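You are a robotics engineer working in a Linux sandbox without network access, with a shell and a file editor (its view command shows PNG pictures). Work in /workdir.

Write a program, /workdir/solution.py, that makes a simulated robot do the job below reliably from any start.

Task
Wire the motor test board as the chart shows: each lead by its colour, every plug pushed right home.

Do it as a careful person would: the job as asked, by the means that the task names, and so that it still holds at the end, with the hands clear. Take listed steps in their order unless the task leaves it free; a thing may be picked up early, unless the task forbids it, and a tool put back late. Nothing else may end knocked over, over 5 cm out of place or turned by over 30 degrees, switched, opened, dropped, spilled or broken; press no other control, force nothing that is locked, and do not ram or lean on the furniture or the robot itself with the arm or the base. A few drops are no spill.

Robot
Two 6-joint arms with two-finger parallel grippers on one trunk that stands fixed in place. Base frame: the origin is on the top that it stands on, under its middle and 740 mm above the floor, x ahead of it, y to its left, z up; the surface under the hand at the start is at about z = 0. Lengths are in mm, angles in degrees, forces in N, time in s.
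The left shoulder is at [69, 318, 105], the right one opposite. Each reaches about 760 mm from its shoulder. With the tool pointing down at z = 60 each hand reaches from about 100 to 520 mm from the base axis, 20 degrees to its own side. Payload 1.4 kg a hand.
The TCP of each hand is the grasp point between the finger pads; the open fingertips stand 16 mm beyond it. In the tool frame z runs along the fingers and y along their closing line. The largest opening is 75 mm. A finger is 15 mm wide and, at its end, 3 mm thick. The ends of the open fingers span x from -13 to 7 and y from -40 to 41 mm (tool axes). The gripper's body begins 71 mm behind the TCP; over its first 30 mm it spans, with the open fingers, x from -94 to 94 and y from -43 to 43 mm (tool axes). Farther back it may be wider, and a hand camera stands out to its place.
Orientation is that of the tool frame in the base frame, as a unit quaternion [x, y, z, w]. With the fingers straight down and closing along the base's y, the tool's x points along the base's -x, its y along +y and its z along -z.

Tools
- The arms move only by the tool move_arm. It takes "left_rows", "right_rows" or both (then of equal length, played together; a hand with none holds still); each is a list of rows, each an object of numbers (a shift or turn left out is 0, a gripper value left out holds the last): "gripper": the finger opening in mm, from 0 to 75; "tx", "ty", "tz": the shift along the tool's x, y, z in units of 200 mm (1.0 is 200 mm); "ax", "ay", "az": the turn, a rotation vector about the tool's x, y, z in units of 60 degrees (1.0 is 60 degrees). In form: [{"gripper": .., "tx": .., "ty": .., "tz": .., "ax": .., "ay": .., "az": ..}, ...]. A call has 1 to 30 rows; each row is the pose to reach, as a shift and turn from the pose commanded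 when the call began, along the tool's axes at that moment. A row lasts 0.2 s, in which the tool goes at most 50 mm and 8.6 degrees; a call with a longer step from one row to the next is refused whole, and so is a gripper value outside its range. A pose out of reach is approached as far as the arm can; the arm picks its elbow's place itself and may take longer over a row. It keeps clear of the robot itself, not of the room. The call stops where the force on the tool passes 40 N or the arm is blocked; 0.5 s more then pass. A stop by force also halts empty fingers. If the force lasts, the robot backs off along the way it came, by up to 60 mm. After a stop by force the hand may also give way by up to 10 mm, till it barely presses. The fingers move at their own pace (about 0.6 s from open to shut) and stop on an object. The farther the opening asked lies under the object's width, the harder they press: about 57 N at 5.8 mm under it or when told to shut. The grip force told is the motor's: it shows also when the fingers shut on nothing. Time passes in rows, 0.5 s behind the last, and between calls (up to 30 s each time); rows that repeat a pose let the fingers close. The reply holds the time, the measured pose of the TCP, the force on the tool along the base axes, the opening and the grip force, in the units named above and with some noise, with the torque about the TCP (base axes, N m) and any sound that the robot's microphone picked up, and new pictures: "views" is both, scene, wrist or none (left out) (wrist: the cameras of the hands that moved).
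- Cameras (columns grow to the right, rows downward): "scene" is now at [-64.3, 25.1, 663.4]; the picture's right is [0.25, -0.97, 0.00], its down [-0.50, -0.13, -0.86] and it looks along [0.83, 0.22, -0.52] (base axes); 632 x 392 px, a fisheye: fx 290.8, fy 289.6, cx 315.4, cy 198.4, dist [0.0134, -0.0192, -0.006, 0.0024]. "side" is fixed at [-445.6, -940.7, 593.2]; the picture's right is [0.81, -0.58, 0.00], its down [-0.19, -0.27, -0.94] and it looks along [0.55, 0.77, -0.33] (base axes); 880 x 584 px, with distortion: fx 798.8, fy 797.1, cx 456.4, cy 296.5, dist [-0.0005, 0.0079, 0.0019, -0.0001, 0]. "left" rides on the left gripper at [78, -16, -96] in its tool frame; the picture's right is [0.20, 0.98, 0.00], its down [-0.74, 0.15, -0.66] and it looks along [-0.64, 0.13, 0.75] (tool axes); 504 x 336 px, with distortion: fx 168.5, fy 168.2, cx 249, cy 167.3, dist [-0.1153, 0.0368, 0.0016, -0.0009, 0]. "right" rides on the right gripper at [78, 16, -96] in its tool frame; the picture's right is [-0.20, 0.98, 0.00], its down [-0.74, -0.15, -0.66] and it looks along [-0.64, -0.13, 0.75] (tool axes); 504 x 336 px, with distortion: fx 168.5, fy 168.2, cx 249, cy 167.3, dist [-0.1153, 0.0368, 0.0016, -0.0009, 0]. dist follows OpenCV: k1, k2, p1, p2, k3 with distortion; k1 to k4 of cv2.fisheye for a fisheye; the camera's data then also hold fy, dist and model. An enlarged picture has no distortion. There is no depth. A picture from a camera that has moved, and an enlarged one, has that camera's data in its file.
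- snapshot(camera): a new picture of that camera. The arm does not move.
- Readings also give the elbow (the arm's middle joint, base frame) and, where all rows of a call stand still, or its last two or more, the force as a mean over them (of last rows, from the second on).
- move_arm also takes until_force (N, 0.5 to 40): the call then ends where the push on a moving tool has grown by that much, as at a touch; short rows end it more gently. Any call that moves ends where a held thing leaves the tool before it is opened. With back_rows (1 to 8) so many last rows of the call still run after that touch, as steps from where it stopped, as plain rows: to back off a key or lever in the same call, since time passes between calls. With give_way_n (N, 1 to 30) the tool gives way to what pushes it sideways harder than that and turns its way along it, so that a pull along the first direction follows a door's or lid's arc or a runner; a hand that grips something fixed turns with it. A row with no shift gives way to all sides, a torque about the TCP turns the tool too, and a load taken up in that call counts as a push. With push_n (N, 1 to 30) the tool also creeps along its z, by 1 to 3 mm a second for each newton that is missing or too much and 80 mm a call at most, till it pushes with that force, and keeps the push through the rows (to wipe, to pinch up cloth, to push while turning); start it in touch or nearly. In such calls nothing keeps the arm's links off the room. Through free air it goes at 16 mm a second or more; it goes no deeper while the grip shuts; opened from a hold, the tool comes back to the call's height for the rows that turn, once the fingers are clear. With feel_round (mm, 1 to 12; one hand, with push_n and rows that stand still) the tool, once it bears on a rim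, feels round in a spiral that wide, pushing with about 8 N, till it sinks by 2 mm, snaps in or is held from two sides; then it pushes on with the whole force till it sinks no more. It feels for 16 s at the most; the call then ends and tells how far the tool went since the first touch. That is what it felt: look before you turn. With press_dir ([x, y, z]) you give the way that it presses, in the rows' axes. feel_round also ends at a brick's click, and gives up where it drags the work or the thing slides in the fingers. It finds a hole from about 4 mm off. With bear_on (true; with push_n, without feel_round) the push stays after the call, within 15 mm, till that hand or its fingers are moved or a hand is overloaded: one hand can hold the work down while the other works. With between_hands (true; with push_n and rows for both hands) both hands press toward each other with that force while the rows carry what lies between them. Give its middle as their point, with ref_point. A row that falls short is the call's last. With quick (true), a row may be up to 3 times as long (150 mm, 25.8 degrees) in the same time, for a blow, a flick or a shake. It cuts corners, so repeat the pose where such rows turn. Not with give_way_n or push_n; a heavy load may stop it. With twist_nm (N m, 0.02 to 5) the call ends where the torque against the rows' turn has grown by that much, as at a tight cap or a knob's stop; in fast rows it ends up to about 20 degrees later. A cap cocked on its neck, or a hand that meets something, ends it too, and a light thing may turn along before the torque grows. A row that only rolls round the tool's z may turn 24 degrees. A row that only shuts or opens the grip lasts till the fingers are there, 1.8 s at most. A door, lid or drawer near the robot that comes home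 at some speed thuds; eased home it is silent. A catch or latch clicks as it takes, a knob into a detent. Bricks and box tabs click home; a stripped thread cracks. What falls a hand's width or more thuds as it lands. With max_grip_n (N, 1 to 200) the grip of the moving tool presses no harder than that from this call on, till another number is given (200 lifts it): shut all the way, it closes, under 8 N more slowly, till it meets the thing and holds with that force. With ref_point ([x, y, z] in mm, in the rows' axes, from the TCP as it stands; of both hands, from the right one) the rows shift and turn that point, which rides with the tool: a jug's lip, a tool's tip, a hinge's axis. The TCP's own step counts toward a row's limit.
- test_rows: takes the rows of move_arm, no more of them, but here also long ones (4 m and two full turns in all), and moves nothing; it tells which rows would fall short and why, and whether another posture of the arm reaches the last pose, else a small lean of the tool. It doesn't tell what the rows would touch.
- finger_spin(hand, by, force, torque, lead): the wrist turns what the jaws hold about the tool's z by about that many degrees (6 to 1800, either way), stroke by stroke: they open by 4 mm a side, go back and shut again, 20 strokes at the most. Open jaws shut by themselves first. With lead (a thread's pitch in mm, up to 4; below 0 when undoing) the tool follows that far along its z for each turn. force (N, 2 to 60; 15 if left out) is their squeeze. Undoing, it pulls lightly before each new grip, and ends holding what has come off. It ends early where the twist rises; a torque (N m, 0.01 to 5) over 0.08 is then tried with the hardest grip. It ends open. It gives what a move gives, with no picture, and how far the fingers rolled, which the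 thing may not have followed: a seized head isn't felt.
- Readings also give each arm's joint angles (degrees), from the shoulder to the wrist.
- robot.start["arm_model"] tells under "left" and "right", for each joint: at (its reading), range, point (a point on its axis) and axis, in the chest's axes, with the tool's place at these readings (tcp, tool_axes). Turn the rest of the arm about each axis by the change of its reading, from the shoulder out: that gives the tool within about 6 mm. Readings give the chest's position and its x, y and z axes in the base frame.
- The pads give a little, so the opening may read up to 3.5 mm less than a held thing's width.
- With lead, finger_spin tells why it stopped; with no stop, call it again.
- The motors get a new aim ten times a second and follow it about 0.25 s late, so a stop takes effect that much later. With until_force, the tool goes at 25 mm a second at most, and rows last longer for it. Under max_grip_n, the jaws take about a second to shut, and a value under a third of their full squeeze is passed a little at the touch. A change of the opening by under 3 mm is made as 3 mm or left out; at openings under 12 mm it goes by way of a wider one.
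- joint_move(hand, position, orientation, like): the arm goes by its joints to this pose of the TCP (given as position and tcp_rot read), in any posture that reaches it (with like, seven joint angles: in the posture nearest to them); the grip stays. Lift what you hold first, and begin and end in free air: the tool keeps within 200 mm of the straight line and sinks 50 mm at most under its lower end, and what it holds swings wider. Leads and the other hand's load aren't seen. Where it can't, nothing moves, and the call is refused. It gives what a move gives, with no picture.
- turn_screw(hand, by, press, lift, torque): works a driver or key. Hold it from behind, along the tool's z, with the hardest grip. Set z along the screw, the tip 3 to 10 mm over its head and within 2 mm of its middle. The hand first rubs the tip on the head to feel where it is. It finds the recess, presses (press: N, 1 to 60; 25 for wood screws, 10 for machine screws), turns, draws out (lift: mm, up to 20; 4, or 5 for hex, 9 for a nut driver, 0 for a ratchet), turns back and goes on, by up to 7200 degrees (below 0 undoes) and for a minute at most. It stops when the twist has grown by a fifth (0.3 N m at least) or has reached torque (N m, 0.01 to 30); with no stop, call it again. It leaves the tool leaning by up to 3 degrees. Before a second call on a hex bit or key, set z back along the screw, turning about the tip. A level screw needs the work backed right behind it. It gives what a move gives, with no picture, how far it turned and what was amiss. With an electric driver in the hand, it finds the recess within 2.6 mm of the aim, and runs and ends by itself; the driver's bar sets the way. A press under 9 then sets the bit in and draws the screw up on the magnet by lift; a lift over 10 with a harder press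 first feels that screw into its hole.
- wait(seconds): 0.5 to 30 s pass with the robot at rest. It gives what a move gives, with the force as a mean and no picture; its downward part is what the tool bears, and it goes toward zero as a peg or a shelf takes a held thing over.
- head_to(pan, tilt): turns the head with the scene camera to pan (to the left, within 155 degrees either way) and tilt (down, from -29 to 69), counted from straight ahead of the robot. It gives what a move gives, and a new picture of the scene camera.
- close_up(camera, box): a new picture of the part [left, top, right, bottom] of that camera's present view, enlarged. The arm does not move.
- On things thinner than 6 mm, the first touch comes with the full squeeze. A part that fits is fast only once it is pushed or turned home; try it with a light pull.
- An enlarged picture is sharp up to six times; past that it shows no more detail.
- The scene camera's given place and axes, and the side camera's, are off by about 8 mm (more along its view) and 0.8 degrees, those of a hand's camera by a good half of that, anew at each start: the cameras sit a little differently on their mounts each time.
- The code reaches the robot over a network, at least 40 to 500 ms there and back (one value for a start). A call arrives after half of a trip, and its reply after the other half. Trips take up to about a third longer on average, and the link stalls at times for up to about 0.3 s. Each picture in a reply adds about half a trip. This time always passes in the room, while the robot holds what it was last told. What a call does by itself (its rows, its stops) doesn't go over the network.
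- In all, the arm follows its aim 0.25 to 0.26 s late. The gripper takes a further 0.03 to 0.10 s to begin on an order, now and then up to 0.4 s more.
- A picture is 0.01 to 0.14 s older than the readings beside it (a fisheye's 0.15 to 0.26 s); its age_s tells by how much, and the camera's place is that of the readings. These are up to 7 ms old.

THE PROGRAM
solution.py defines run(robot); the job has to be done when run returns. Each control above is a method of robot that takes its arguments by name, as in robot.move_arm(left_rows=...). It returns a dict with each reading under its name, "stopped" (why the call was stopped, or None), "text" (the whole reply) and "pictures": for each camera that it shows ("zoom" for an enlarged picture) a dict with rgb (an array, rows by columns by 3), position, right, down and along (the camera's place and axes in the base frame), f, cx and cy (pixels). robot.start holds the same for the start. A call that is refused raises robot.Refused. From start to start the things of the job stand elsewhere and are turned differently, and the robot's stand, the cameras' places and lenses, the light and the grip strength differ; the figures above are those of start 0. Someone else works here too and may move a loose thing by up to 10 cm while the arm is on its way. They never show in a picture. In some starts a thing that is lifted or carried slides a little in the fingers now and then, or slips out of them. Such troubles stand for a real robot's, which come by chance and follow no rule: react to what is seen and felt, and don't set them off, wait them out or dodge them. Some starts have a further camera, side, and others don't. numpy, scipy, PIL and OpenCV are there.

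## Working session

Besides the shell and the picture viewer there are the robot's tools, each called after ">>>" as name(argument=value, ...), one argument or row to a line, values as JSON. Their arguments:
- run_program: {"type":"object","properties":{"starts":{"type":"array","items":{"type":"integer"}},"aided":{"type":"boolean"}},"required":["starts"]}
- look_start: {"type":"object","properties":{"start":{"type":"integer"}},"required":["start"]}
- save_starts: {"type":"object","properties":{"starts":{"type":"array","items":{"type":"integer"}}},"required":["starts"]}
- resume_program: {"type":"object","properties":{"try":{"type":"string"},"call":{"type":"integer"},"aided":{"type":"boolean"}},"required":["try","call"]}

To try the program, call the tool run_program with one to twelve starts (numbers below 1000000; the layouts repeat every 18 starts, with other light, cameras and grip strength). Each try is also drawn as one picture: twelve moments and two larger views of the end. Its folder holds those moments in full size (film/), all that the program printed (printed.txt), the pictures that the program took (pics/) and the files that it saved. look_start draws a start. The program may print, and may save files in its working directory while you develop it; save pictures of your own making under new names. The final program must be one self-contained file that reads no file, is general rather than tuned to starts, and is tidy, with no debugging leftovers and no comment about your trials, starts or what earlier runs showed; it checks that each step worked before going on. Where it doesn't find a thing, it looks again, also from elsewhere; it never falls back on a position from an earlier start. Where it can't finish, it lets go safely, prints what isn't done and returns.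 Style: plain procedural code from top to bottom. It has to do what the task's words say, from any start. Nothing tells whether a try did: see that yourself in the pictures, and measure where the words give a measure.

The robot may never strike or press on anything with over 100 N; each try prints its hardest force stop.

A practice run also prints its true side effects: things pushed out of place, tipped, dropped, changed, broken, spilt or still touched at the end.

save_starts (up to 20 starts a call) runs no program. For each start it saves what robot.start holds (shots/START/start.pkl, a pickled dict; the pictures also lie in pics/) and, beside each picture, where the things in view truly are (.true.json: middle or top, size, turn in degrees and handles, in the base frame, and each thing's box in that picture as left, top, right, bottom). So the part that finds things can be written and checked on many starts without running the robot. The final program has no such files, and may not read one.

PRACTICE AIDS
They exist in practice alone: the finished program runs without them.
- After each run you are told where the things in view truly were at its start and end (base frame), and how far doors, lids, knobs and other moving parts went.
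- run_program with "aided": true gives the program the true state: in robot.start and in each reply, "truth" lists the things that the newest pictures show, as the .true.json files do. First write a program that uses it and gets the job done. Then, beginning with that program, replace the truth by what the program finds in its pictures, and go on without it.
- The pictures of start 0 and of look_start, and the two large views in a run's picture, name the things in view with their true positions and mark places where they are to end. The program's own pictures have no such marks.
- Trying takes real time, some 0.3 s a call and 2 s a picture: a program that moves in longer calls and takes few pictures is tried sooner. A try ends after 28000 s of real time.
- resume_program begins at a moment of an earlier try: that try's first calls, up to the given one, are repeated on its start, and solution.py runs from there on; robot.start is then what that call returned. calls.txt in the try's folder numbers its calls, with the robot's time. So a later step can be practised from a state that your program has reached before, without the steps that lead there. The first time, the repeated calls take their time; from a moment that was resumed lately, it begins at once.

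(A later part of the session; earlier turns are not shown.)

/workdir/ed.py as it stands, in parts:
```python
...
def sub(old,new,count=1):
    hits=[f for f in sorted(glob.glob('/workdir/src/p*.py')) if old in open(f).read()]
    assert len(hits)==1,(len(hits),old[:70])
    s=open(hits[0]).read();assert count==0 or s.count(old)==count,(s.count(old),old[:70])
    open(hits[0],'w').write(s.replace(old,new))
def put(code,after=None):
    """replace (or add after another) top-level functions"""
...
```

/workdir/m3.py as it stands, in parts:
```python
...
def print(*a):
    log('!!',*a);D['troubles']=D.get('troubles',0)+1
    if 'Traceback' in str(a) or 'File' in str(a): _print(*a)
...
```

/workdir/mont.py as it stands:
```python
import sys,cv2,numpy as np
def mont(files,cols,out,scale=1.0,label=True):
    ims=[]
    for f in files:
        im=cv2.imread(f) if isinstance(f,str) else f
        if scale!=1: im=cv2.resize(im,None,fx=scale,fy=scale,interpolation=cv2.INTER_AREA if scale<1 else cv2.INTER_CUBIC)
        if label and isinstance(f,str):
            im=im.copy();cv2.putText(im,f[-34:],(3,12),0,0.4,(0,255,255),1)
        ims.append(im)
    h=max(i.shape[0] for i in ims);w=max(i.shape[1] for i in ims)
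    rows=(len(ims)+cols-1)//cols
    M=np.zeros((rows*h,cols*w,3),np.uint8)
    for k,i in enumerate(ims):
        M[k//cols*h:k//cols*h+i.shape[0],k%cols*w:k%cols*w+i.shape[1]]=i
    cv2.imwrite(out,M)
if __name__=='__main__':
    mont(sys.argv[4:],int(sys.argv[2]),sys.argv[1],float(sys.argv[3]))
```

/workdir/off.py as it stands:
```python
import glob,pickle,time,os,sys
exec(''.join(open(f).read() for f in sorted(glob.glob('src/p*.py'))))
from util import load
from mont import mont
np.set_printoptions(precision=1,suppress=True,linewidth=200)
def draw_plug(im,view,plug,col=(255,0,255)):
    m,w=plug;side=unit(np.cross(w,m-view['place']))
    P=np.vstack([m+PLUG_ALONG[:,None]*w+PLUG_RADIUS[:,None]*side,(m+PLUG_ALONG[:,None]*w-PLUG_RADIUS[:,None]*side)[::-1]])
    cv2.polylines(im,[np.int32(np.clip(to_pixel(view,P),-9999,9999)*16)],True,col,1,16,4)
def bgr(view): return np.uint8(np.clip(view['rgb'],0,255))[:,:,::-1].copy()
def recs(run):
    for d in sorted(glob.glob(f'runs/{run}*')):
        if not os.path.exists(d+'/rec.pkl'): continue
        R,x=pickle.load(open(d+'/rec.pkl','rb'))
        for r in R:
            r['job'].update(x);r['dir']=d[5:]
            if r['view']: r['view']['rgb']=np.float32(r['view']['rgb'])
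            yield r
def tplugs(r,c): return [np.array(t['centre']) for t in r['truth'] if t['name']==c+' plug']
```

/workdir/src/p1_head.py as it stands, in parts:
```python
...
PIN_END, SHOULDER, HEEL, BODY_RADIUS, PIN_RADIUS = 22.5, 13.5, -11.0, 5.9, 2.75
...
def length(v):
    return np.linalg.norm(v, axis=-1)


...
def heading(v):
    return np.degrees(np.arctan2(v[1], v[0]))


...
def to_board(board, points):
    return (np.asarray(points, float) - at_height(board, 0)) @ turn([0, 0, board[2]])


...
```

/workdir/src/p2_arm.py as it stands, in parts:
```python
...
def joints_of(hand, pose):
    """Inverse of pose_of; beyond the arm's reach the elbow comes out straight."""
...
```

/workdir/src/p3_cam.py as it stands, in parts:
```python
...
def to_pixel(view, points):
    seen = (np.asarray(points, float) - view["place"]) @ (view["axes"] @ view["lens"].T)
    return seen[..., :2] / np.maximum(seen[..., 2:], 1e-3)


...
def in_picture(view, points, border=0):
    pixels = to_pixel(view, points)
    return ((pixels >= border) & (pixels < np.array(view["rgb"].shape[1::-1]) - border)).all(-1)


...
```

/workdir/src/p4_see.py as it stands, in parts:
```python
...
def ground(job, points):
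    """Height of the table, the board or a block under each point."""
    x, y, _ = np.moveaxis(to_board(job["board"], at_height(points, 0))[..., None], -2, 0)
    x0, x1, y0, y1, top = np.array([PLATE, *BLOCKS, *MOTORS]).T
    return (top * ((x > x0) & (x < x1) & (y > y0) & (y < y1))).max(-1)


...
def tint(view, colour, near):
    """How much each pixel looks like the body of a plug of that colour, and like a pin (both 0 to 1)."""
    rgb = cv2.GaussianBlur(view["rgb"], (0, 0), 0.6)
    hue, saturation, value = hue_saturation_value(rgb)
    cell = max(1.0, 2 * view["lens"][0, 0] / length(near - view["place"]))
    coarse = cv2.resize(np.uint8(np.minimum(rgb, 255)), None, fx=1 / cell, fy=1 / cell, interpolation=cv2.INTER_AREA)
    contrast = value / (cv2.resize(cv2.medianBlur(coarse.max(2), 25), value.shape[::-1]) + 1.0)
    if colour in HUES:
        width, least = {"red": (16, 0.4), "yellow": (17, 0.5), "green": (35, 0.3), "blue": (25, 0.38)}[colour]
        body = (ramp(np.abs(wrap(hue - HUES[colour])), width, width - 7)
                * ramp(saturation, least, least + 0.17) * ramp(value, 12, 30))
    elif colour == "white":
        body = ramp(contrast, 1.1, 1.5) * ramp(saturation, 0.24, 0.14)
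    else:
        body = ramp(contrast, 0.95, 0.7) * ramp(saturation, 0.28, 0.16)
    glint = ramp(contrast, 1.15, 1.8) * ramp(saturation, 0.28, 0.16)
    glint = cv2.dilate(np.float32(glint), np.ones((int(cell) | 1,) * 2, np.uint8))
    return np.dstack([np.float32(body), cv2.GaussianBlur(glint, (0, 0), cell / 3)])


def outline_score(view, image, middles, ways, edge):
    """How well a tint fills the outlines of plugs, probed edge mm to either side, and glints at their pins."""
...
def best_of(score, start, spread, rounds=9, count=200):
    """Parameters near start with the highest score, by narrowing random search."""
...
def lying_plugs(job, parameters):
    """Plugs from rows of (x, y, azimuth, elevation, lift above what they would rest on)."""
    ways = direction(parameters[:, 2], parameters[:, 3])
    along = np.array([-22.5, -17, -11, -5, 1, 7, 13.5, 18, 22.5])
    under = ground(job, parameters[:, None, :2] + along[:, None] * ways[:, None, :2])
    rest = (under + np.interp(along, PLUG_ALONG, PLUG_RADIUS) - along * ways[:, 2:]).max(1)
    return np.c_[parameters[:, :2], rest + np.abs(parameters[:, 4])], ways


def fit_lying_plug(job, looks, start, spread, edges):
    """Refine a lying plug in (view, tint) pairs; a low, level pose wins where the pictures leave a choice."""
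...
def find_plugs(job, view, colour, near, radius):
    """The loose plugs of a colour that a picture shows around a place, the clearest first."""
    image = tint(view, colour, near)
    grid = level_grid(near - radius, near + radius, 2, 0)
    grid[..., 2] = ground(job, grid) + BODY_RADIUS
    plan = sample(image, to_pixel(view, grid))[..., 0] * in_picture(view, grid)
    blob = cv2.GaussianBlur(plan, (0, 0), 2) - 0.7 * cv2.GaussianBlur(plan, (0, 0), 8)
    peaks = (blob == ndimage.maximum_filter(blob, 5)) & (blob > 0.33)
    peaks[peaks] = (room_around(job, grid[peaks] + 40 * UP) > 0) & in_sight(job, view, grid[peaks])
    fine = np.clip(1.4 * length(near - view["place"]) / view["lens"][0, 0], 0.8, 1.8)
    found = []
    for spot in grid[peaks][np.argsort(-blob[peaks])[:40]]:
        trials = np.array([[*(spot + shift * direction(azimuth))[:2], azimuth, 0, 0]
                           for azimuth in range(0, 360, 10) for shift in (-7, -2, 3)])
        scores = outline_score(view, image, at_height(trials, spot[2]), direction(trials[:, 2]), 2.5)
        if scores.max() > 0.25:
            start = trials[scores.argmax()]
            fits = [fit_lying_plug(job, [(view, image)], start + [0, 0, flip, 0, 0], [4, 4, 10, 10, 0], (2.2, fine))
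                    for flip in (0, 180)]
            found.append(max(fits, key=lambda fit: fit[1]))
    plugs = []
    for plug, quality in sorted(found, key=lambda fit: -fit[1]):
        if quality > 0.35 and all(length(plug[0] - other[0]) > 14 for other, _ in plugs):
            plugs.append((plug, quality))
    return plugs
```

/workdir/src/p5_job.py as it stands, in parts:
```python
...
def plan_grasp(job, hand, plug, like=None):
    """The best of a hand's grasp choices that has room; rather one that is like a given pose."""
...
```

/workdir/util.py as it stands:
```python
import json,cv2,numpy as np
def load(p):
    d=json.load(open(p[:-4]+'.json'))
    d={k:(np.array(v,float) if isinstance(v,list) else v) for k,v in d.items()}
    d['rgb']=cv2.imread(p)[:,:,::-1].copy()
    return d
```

```bash
cd /workdir; grep -h -v "see\|anchor" runs/029*/log.txt runs/030*/log.txt | cut -c1-200; cat > t1.py <<'E'
from off import *
ims=[]
for run in('029','030'):
    R=[r for r in recs(run) if r['kind']=='peek']
    print({t['name'] for t in R[0]['truth']})
    ims+=[bgr(r['view']) for r in R[:8]]
    while len(ims)%4: ims.append(ims[-1]*0)
mont(ims,4,'v/a.png',.7)
E
python3 t1.py
```

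```text
[440 t621 r1] == white ['4']
[447 t637 r12]   plan right 21 28 [ 19.  26.  87.  66.  96. -92.]
[452 t643 r20]  picked right [-6.   0.   7.3] 86 10.1
[454 t649 r31]   held [-3.9  0.5  7.9] 85.2 exp 85.8 0.59 10.1 []
[461 t655 r45]    peek 23,18,0.8,10.9 5.3 [5.2, 3.8, -0.1] []
[464 t657 r49]    peek 22,25,1.8,10.9 5.4 [0.9, -0.4, -4.0] []
[467 t658 r51]    peek 20,27,2.8,10.9 6.1 [0.5, -0.6, -2.8] []
[470 t659 r54]    peek 17,29,3.4,10.9 6.1 [-4.5, -4.4, -2.6] []
[473 t661 r58]    peek 12,32,3.2,10.9 5.4 [-1.7, -2.2, -1.2] []
[476 t662 r61]    peek 8,32,3.2,10.9 5.3 [-4.5, -4.7, -2.6] []
[479 t663 r65]    peek 3,33,3.6,10.9 4.7 [1.4, -0.2, -0.7] []
[482 t664 r68]    peek -2,33,3.0,10.9 5.3 [-2.4, -2.7, -1.0] []
[484 t667 r72]   swung at [ 59 -90  21] -1 23,18,0.8,10.9 22,25,1.8,10.9 20,27,2.8,10.9 17,29,3.4,10.9 12,32,3.2,10.9 8,32,3.2,10.9 3,33,3.6,10.9 -2,33,3.0,10.9
[485 t667 r73]   held [-5.4  0.8  5.1] 25.7 exp 23.0 0.57 9.9 []
[122 t193 r1] == yellow ['2']
[128 t210 r14]   plan left 66 28 [ 33.  22.  92.  63.  88. -40.]
[133 t218 r22]  picked left [-5.   0.  10.6] 81 9.9
[135 t222 r31]   held [ 0.5  0.3 11.6] 78.6 exp 81.4 0.63 9.9 [([114, 41, 44], 1), ([71, 34, 55], 52)]
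[142 t230 r43]    peek 24,15,-0.0,10.5 6.9 [9.7, -8.9, 1.6] [(array([11.5,  4.1, 13.7]), 54)]
[145 t232 r47]    peek 21,21,1.2,10.7 5.0 [4.7, -2.2, -1.1] [(array([10.6,  4.1, 14.4]), 47)]
[148 t234 r51]    peek 17,28,1.1,10.7 4.6 [1.8, 0.2, -3.2] [(array([ 8.8,  4.9, 16.8]), 36)]
[151 t236 r55]    peek 13,31,2.0,10.7 5.1 [4.3, -0.7, -0.3] [(array([ 7.4,  4.9, 17.9]), 29)]
[154 t238 r59]    peek 8,32,2.5,10.7 4.5 [0.6, 2.1, -2.0] [(array([ 5.6,  4.6, 18.9]), 20)]
[157 t240 r63]    peek 3,31,3.2,10.7 4.5 [8.4, -7.2, 3.2] [(array([ 3.6,  3.8, 20.4]), 12)]
[160 t242 r66]    peek 1,32,3.7,10.7 4.7 [6.3, -2.5, 0.9] [(array([ 2.9,  4.7, 20.8]), 9)]
[162 t245 r71]   swung at [59 30 21] 1 24,15,-0.0,10.5 21,21,1.2,10.7 17,28,1.1,10.7 13,31,2.0,10.7 8,32,2.5,10.7 3,31,3.2,10.7 1,32,3.7,10.7
[163 t245 r72]   held [-0.7 -0.2 10. ] 30.2 exp 23.0 0.68 9.9 [([115, 41, 44], 2), ([65, 31, 69], 9)]
{'red plug', 'black plug', 'blue lead', 'white lead', 'green lead', 'red lead', 'black lead', 'yellow plug', 'blue plug', 'green plug', 'yellow lead'}
{'white plug', 'red plug', 'black plug', 'blue lead', 'white lead', 'green lead', 'red lead', 'black lead', 'yellow plug', 'blue plug', 'green plug', 'yellow lead'}
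```

View /workdir/v/a.png

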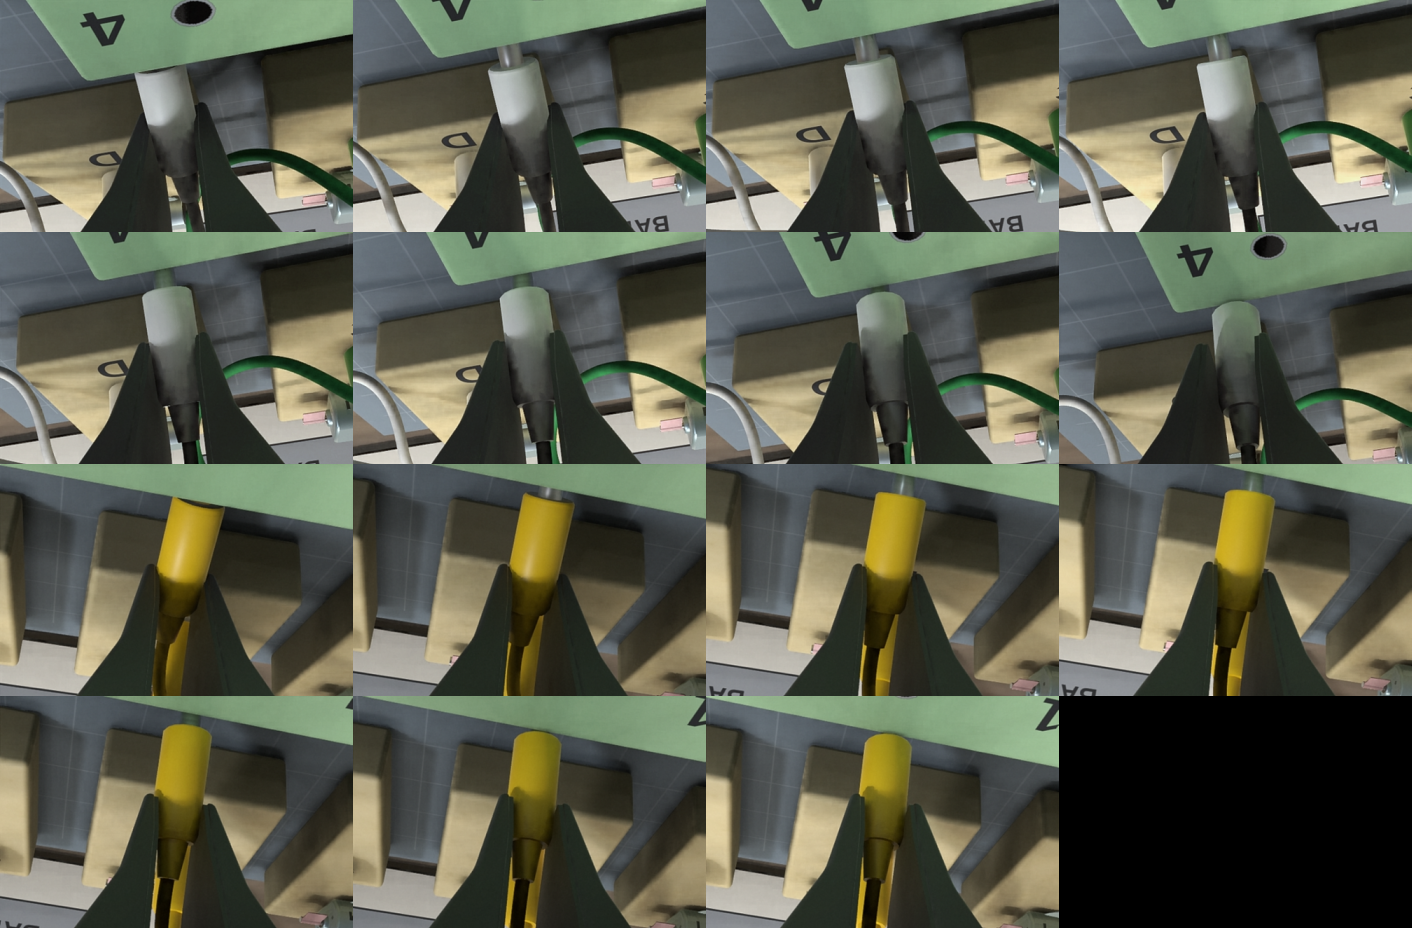

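```bash
cd /workdir && cat > t1.py <<'E'
from off import *
ims=[]
for r in recs('026_start0'):
    if r['kind']=='hand' and r['n'] in(348,500,363,126,263):
        job=r['job'];F=find_plugs(job,r['view'],r['colour'],r['near'],55)
        im=bgr(r['view'])
        for p,q in F: draw_plug(im,r['view'],p)
        p=min([f[0] for f in F],key=lambda o:length(o[0]-r['near']))
        c,pose,gap=plan_grasp(job,'left',p)
        print(r['n'],p[0],p[1]*100,c,gap,(p[0]-pose[0])@pose[1],p[1]@pose[1]*100,pose[1][:,2]*100,joints_of('left',pose),[(t['centre'],t['tilt']) for t in r['truth'] if t['name']==r['colour']+' plug'])
        ims.append(im)
mont(ims,3,'v/a.png',.9)
E
python3 t1.py
```

```text
263 [380.1   9.8   6.1] [-86.2 -50.6  -1.2] 235.0 22 [11.  -0.   9.6] [-99.8  -0.    6.4] [ -4.5  -2.6 -99.9] [  48.1   36.3   81.    63.3   87.1 -101.5] [([376.0, 12.0, 8.0], 77), ([436.0, 167.0, 44.0], 1)]
348 [468.2 591.1   5.9] [ -6.4 -99.8  -0.1] 148.5 16 [ 4.7  0.2 10.6] [ 98.5   0.  -17.3] [ 16.5  16.3 -97.3] [-39.1  50.1  57.3  59.2  91.3  47.8] [([467.0, 592.0, 6.0], 90), ([509.0, 589.0, 6.0], 90)]
363 [471.1 588.6   6.2] [ -3.7 -99.9   3.1] 171.0 16 [ 4.5 -1.2 10.7] [ 95.2 -26.  -15.8] [ 19.8  12.1 -97.3] [-39.   52.5  52.8  61.3  88.2  34.9] [([471.0, 593.0, 6.0], 90), ([509.0, 589.0, 6.0], 90)]
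500 [432.6 391.5   7.8] [-93.8 -30.3  16.9] 204.5 16 [ 4.3 -1.2 10.5] [ 94.6 -29.5 -13.2] [  6.8 -30.6 -95. ] [-20.1  40.6  75.4  66.5  71.9 -17.1] [([431.0, 394.0, 6.0], 90), ([435.0, 318.0, 44.0], 1)]
```

View /workdir/v/a.png

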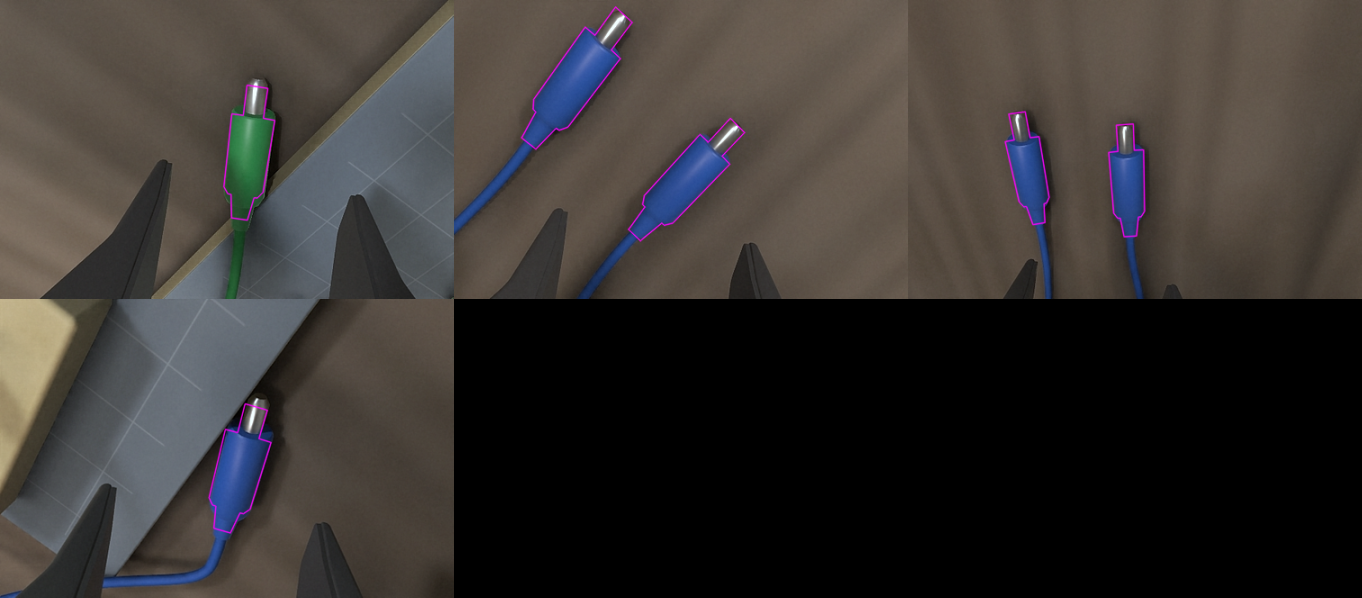

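```bash
cd /workdir && cat > t2.py <<'E'
from off import *
def fit(job,looks,start,stages,pz,pe):
    for edge,spread in stages:
        def score(parameters):
            middles, ways = lying_plugs(job, parameters)
            fits = np.mean([outline_score(view, image, middles, ways, edge) for view, image in looks], 0)
            return fits - pz * (middles[:, 2] - BODY_RADIUS - ground(job, middles)) - pe * abs(parameters[:, 3])
        start,q=best_of(score,start,spread)
    m,w=lying_plugs(job,start[None]);return m[0],w[0],q
rows=[]
for r in recs('02[3-6]'):
    if r['kind']!='hand': continue
    job=r['job'];job.setdefault('failed grasps',[]);c=r['colour']
    F=find_plugs(job,r['view'],c,r['near'],55)
    if not F: continue
    p=F[0][0];T=sorted([t for t in r['truth'] if t['name']==c+' plug'],key=lambda t:length(np.array(t['centre'])-p[0]))
    if not T or length(np.array(T[0]['centre'])-p[0])>25: continue
    t=T[0];image=tint(r['view'],c,r['near']);st=[*p[0][:2],heading(p[1]),np.degrees(np.arcsin(p[1][2])),0]
    row=[t['tilt']-90,t['centre'][2],st[3],p[0][2]]
    for stages,pz,pe in(([(0.8,[2,2,3,8,0]),(0.4,[1,1,2,4,0])],.003,.0005),([(0.6,[2,2,3,8,0]),(0.3,[1,1,2,4,0])],.004,.001)):
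        m,w,q=fit(job,[(r['view'],image)],st,stages,pz,pe);row+=[np.degrees(np.arcsin(w[2])),m[2],q*10]
    rows.append(row)
    if abs(row[0])>3 or abs(row[4])>6: print(r['dir'],r['n'],c,np.array(row))
A=np.array(rows);print(len(A));
for k in(2,4,7): print(np.mean(A[:,k]-A[:,0]),np.std(A[:,k]-A[:,0]))
E
OMP_NUM_THREADS=1 python3 t2.py
```

```text
023_start2 76 yellow [  0.    6.   -9.7   8.2  -7.1   7.6   6.4 -13.3   9.    5.5]
023_start2 78 yellow [0.  6.  4.7 6.8 6.2 7.1 9.  7.2 7.3 8.2]
024_start0 106 yellow [-14.    9.   -0.1   5.9 -17.7  10.    8.8   4.7   6.8   6.2]
024_start0 241 yellow [-10.    8.    6.2   7.1  22.2  11.    8.3  21.8  10.9   7. ]
024_start0 369 yellow [-4.   7.   1.5  6.2 11.6  8.1  8.6 11.7  8.1  7.2]
024_start0 797 green [-6.   7.   2.   6.3  6.6  7.2  9.6  6.3  7.1  8.7]
024_start2 76 yellow [  0.    6.  -12.8   8.9 -11.6   8.6   6.4 -11.7   8.6   5.6]
024_start2 153 yellow [0.  6.  0.5 6.  7.5 7.3 7.7 9.6 7.7 6.5]
024_start2 272 yellow [-20.   21.   -8.5  19.9 -10.   20.2   6.6 -10.3  20.3   6. ]
024_start2 394 green [-16.   20.   -2.1  18.4  -3.9  18.8   8.7  -6.7  19.5   7.5]
024_start2 413 green [-16.   20.   -1.4  18.2  -6.9  19.5   9.7  -6.   19.3   8.5]
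024_start2 429 green [-16.   20.    0.   17.9  -6.8  19.5   9.6  -4.5  19.    8.4]
024_start2 446 green [-16.   20.    0.1  17.9  -5.2  19.1   9.4  -3.6  18.8   8. ]
024_start2 463 green [-16.   20.   -1.2  18.2  -8.8  20.    9.7  -7.9  19.8   8.5]
024_start2 480 green [-16.   20.  -23.2  23.6 -23.2  23.6   8.2 -23.2  23.6   7.1]
024_start2 482 green [-16.   20.  -23.2  23.6 -21.9  24.1   9.3 -22.7  23.8   8.3]
024_start6 258 yellow [23.  19.  10.5 17.7 14.  17.7  7.1 14.2 17.7  6.4]
024_start6 403 yellow [-21.   10.    5.9   7.    8.8   7.6   7.    9.7   7.8   6. ]
024_start6 448 yellow [ 0.   6.   1.6  6.2 11.9  8.2  9.  12.2  8.2  7.6]
024_start6 491 yellow [ 0.   6.   7.   7.2 19.8 10.1  8.9 16.5  9.   7.4]
024_start6 890 green [-13.   24.    0.   17.9  -5.8  19.3   9.8  -8.6  19.9   8.9]
024_start9 252 yellow [-8.   8.   0.5  6.   6.1  7.1  8.6  6.4  7.1  7.4]
024_start9 352 yellow [-15.    9.    8.2   7.5  19.6  10.    8.1  20.   10.2   7.4]
024_start9 450 yellow [-15.    9.   10.    7.8  18.3   9.6   8.1  20.9  10.5   6.9]
024_start9 509 yellow [-24.   22.    0.   17.9   6.3  19.1   4.7   8.   19.4   3.9]
024_start9 511 yellow [-24.   22.    1.5  18.2   6.7  19.2   4.5 -27.2  25.    4.3]
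024_start9 526 yellow [-20.   21.    0.   17.9  31.3  26.2   4.8  -0.1  17.9   4.7]
024_start9 775 green [-17.   21.  -13.7  21.1 -14.9  21.4   5.1 -13.4  21.    4.2]
024_start9 825 green [-21.   21.    0.1  17.9  17.2  21.2   3.8   2.9  18.4   3.5]
024_start9 893 green [-21.   21.    0.1  17.9  -3.8  18.8   3.7  -4.7  19.    3.3]
025_start0 97 yellow [-14.    9.   -1.3   6.2 -27.1  13.    8.7 -23.8  11.8   7. ]
025_start0 143 yellow [-23.   16.   -0.2  17.9   0.8  18.    5.3  -0.   17.9   4.5]
025_start0 146 yellow [-23.   16.   -7.8  17.2  -2.7  17.7   6.2  -0.3  17.9   5.4]
025_start0 279 green [ 0.  17.  -7.6 19.7 -8.5 19.9  8.5 -8.5 19.9  7.2]
025_start0 298 green [ 0.  17.  -1.1 18.1 -8.1 19.8  6.8 -7.8 19.7  5.8]
025_start2 77 yellow [  0.    6.  -10.3   8.3 -11.7   8.6   6.2 -11.6   8.6   5.4]
025_start2 126 yellow [5.  8.  2.3 6.3 4.6 6.8 9.1 3.8 6.6 8.1]
025_start6 215 yellow [-7.   8.  -0.3  6.  -2.1  6.4  7.  -5.   7.1  6.2]
025_start6 235 yellow [-7.   8.  -3.7  6.8 -5.5  7.2  7.5 -8.3  7.8  6.4]
025_start9 127 yellow [ 0.   6.  -0.1  5.9  6.8  7.2  9.1  0.   5.9  7.9]
025_start9 247 yellow [6.  9.  0.  5.9 7.8 7.4 8.7 7.4 7.3 7.4]
026_start0 128 yellow [-23.   11.    3.8   6.6   5.6   7.    6.9   5.5   6.9   6.1]
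026_start0 146 yellow [-13.    8.   -0.1   5.9  -7.2   7.6   7.   -7.5   7.7   5.4]
026_start0 217 green [-3.   7.   0.2  5.9  6.5  7.1  9.8  7.9  7.4  8.4]
026_start0 263 green [-13.    8.   -0.7   6.1  -3.7   6.8   9.8  -3.7   6.8   8.4]
026_start0 281 green [-13.   19.    0.6  18.   -1.8  18.3   9.8  -0.9  18.1   8.9]
026_start0 500 blue [0.  6.  9.7 7.8 9.7 7.8 9.3 8.7 7.6 8.2]
026_start2 101 yellow [  0.    6.   -5.3   7.1 -14.1   9.2   8.1 -15.5   9.5   7.1]
026_start6 127 yellow [-6.   7.   4.4  6.7  5.   6.9  6.7  5.   6.9  6.1]
026_start9 124 yellow [-6.   7.   0.1  5.9 -3.   6.6  8.1  3.4  6.6  7.1]
026_start9 127 yellow [ -6.    7.   -0.3   6.  -12.3   8.8   7.2   1.2   6.1   6.2]
026_start9 237 green [-6.   7.  -0.   5.9  0.6  6.   9.7  1.1  6.1  8.3]
026_start9 327 blue [ 0.   6.   4.8  6.8  6.2  7.1  6.7 14.9  8.7  6.3]
106
4.366224812768759 8.640120109219948
5.353084502805412 11.183588522635922
5.180898805014098 10.013564408219432
```

```bash
cd /workdir && cat > t3.py <<'E'
from off import *
want={('024_start0',106),('024_start0',241),('024_start2',429),('024_start6',403),('024_start9',352),('024_start9',509),('024_start9',825),('025_start0',143),('026_start0',128),('026_start0',263),('026_start9',327),('025_start2',77)}
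ims=[]
for r in recs('02[3-6]'):
    if r['kind']!='hand' or (r['dir'],r['n']) not in want: continue
    job=r['job'];c=r['colour'];F=find_plugs(job,r['view'],c,r['near'],55);p=F[0][0]
    im=bgr(r['view']);t=tint(r['view'],c,r['near']);tm=np.uint8(np.dstack([t[...,1],t[...,0],t[...,0]])*255).copy()
    draw_plug(tm,r['view'],p)
    u=to_pixel(r['view'],p[0]);M=np.array([[1.3,0,80-1.3*u[0]],[0,1.3,160-1.3*u[1]]])
    ims.append(np.hstack([cv2.warpAffine(i,M,(160,320)) for i in(im,tm)]))
mont(ims,4,'v/a.png',1)
E
OMP_NUM_THREADS=1 python3 t3.py
```

```text
(no output)
```

View /workdir/v/a.png

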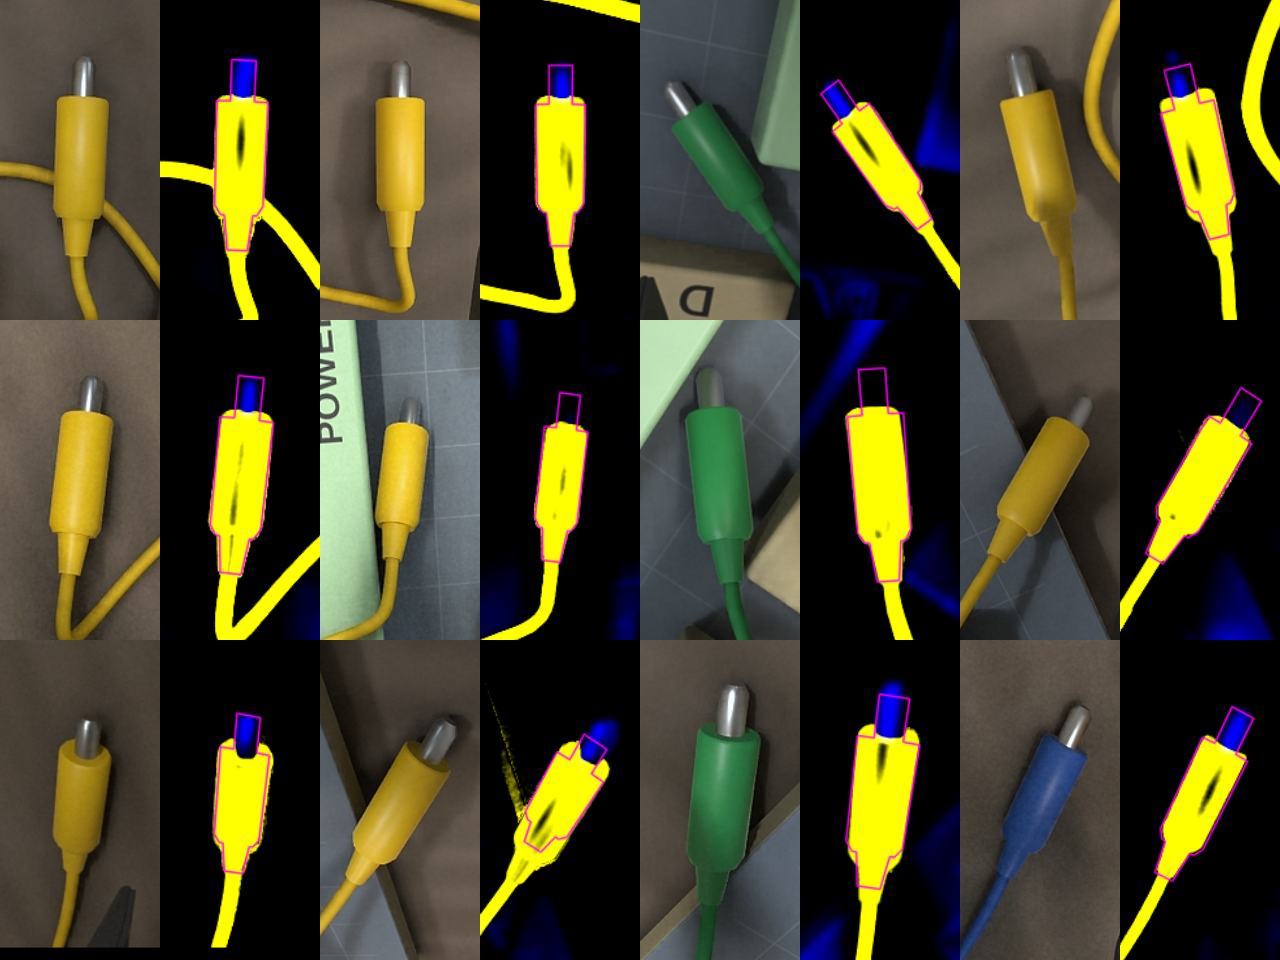

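```bash
cd /workdir && cat ed.py && rm -rf src_026 && cp -r src src_026 && cat > e1.py <<'E'
from ed import *
# ---- detector
sub('"yellow": (17, 0.5)','"yellow": (17, 0.57)')
put('''def fit_lying_plug(job, view, image, start, edges):
    """Refine a lying plug in a tint; where the picture leaves a choice, it lies low, and not with its pin up."""
    spread = np.array([4, 4, 10, 10.0])
    for edge in edges:
        def score(parameters):
            middles, ways = lying_plugs(job, parameters)
            odd = 0.008 * (middles[:, 2] - ground(job, middles)) + np.maximum(-0.04 * ways[:, 2], 0.3 * ways[:, 2])
            return outline_score(view, image, middles, ways, edge) - odd

        start, _ = best_of(score, start, spread)
        spread /= 2.5
    middles, ways = lying_plugs(job, start[None])
    return (middles[0], ways[0]), outline_score(view, image, middles, ways, edges[-1])[0]
''')
sub('(x, y, azimuth, elevation, lift above what they would rest on)."""','(x, y, azimuth, elevation), each resting on what is under it."""')
sub('rest + np.abs(parameters[:, 4])]','rest]')
sub('azimuth, 0, 0]\n','azimuth, 0]\n')
sub('''fit_lying_plug(job, [(view, image)], start + [0, 0, flip, 0, 0], [4, 4, 10, 10, 0], (2.2, fine))
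                    for flip in (0, 180)]''','''fit_lying_plug(job, view, image, start + [0, 0, flip, 0], (2.2, fine)) for flip in (0, 180)]''')
E
python3 e1.py && cat > t4.py <<'E'
from off import *
import collections
S=collections.defaultdict(list);seen=set()
for r in recs(sys.argv[1]):
    if r['kind'] not in('hand','head') or r['radius']>200: continue
    job=r['job'];c=r['colour'];T=[t for t in tplugs(r,c) if abs(t[2]-44)>1 and length((t-r['near'])[:2])<r['radius']-30 and in_picture(r['view'],t,30)]
    key=(r['dir'],r['kind'],c,str(T))
    if key in seen or c=='white': continue
    seen.add(key);F=find_plugs(job,r['view'],c,r['near'],r['radius'])
    for t in T:
        q=max([q for p,q in F if length(p[0]-t)<22],default=0);S[r['kind'],'true'].append(q)
        if q<.5: print('low',r['dir'],r['n'],r['kind'],c,to_board(job['board'],t),round(q,2))
    for p,q in F:
        if all(length(p[0]-t)>22 for t in tplugs(r,c)): S[r['kind'],'false'].append(q);q>.45 and print('false',r['dir'],r['n'],r['kind'],c,to_board(job['board'],p[0]),round(q,2))
for k,v in S.items(): print(k,len(v),np.percentile(v,[0,5,25,50,75,95,100])*10)
E
OMP_NUM_THREADS=1 python3 t4.py '02[3-6]'
```

```text
import glob
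def sub(old,new,count=1):
    hits=[f for f in sorted(glob.glob('/workdir/src/p*.py')) if old in open(f).read()]
    assert len(hits)==1,(len(hits),old[:70])
    s=open(hits[0]).read();assert count==0 or s.count(old)==count,(s.count(old),old[:70])
    open(hits[0],'w').write(s.replace(old,new))
def put(code,after=None):
    """replace (or add after another) top-level functions"""
    import re
    for part in re.split(r'\n\n\n(?=def )',code.strip('\n')):
        name=re.match(r'def (\w+)',part).group(1)
        def find(n):
            for f in sorted(glob.glob('/workdir/src/p*.py')):
                s=open(f).read();m=re.search(r'^def '+n+r'\(.*?(?=\n\n\n\S|\n*\Z)',s,re.S|re.M)
                if m: return f,s,m
        hit=find(name)
        if hit: f,s,m=hit;s=s[:m.start()]+part+s[m.end():]
        else: f,s,m=find(after);s=s[:m.end()]+'\n\n\n'+part+s[m.end():]
        open(f,'w').write(s);after=name
def drop(name):
    import re
    for f in sorted(glob.glob('/workdir/src/p*.py')):
        s=open(f).read();open(f,'w').write(re.sub(r'^def '+name+r'\(.*?(\n\n\n(?=\S)|\n*\Z)','',s,flags=re.S|re.M))
low 023_start0 71 head yellow [ 70.1 402.5   6. ] 0
low 024_start0 71 head yellow [ 71.3 401.7   6. ] 0
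low 024_start0 1129 head green [ 73.8 -27.3  26. ] 0
low 024_start2 392 head green [122.5 -36.8  46. ] 0
low 024_start2 478 head green [137.5 -85.6  46. ] 0
false 024_start6 401 head yellow [ 64.2 -85.7  36. ] 0.52
low 024_start9 813 head green [ 84.5 -53.7  21. ] 0.48
low 024_start9 825 hand green [ 84.5 -53.7  21. ] 0.44
low 025_start0 71 head yellow [ 71.4 403.1   6. ] 0
low 025_start9 184 head yellow [ 78.6 201.9   7. ] 0.49
low 025_start9 244 head yellow [ 85.8 196.    7. ] 0.49
low 026_start0 64 head yellow [ 69.9 403.8   6. ] 0
false 026_start0 260 head green [145.8 -45.6  57.1] 0.48
false 026_start0 260 head green [196.  -30.4   7.1] 0.48
low 026_start6 182 head yellow [65.8 36.  21. ] 0
('head', 'true') 145 [ 0.   1.   7.3  8.5  9.6 10.4 10.8]
('hand', 'true') 86 [ 4.4  7.6  9.6 10.2 10.6 10.8 11. ]
('head', 'false') 10 [3.6 3.7 3.7 3.9 4.6 5.  5.2]
```

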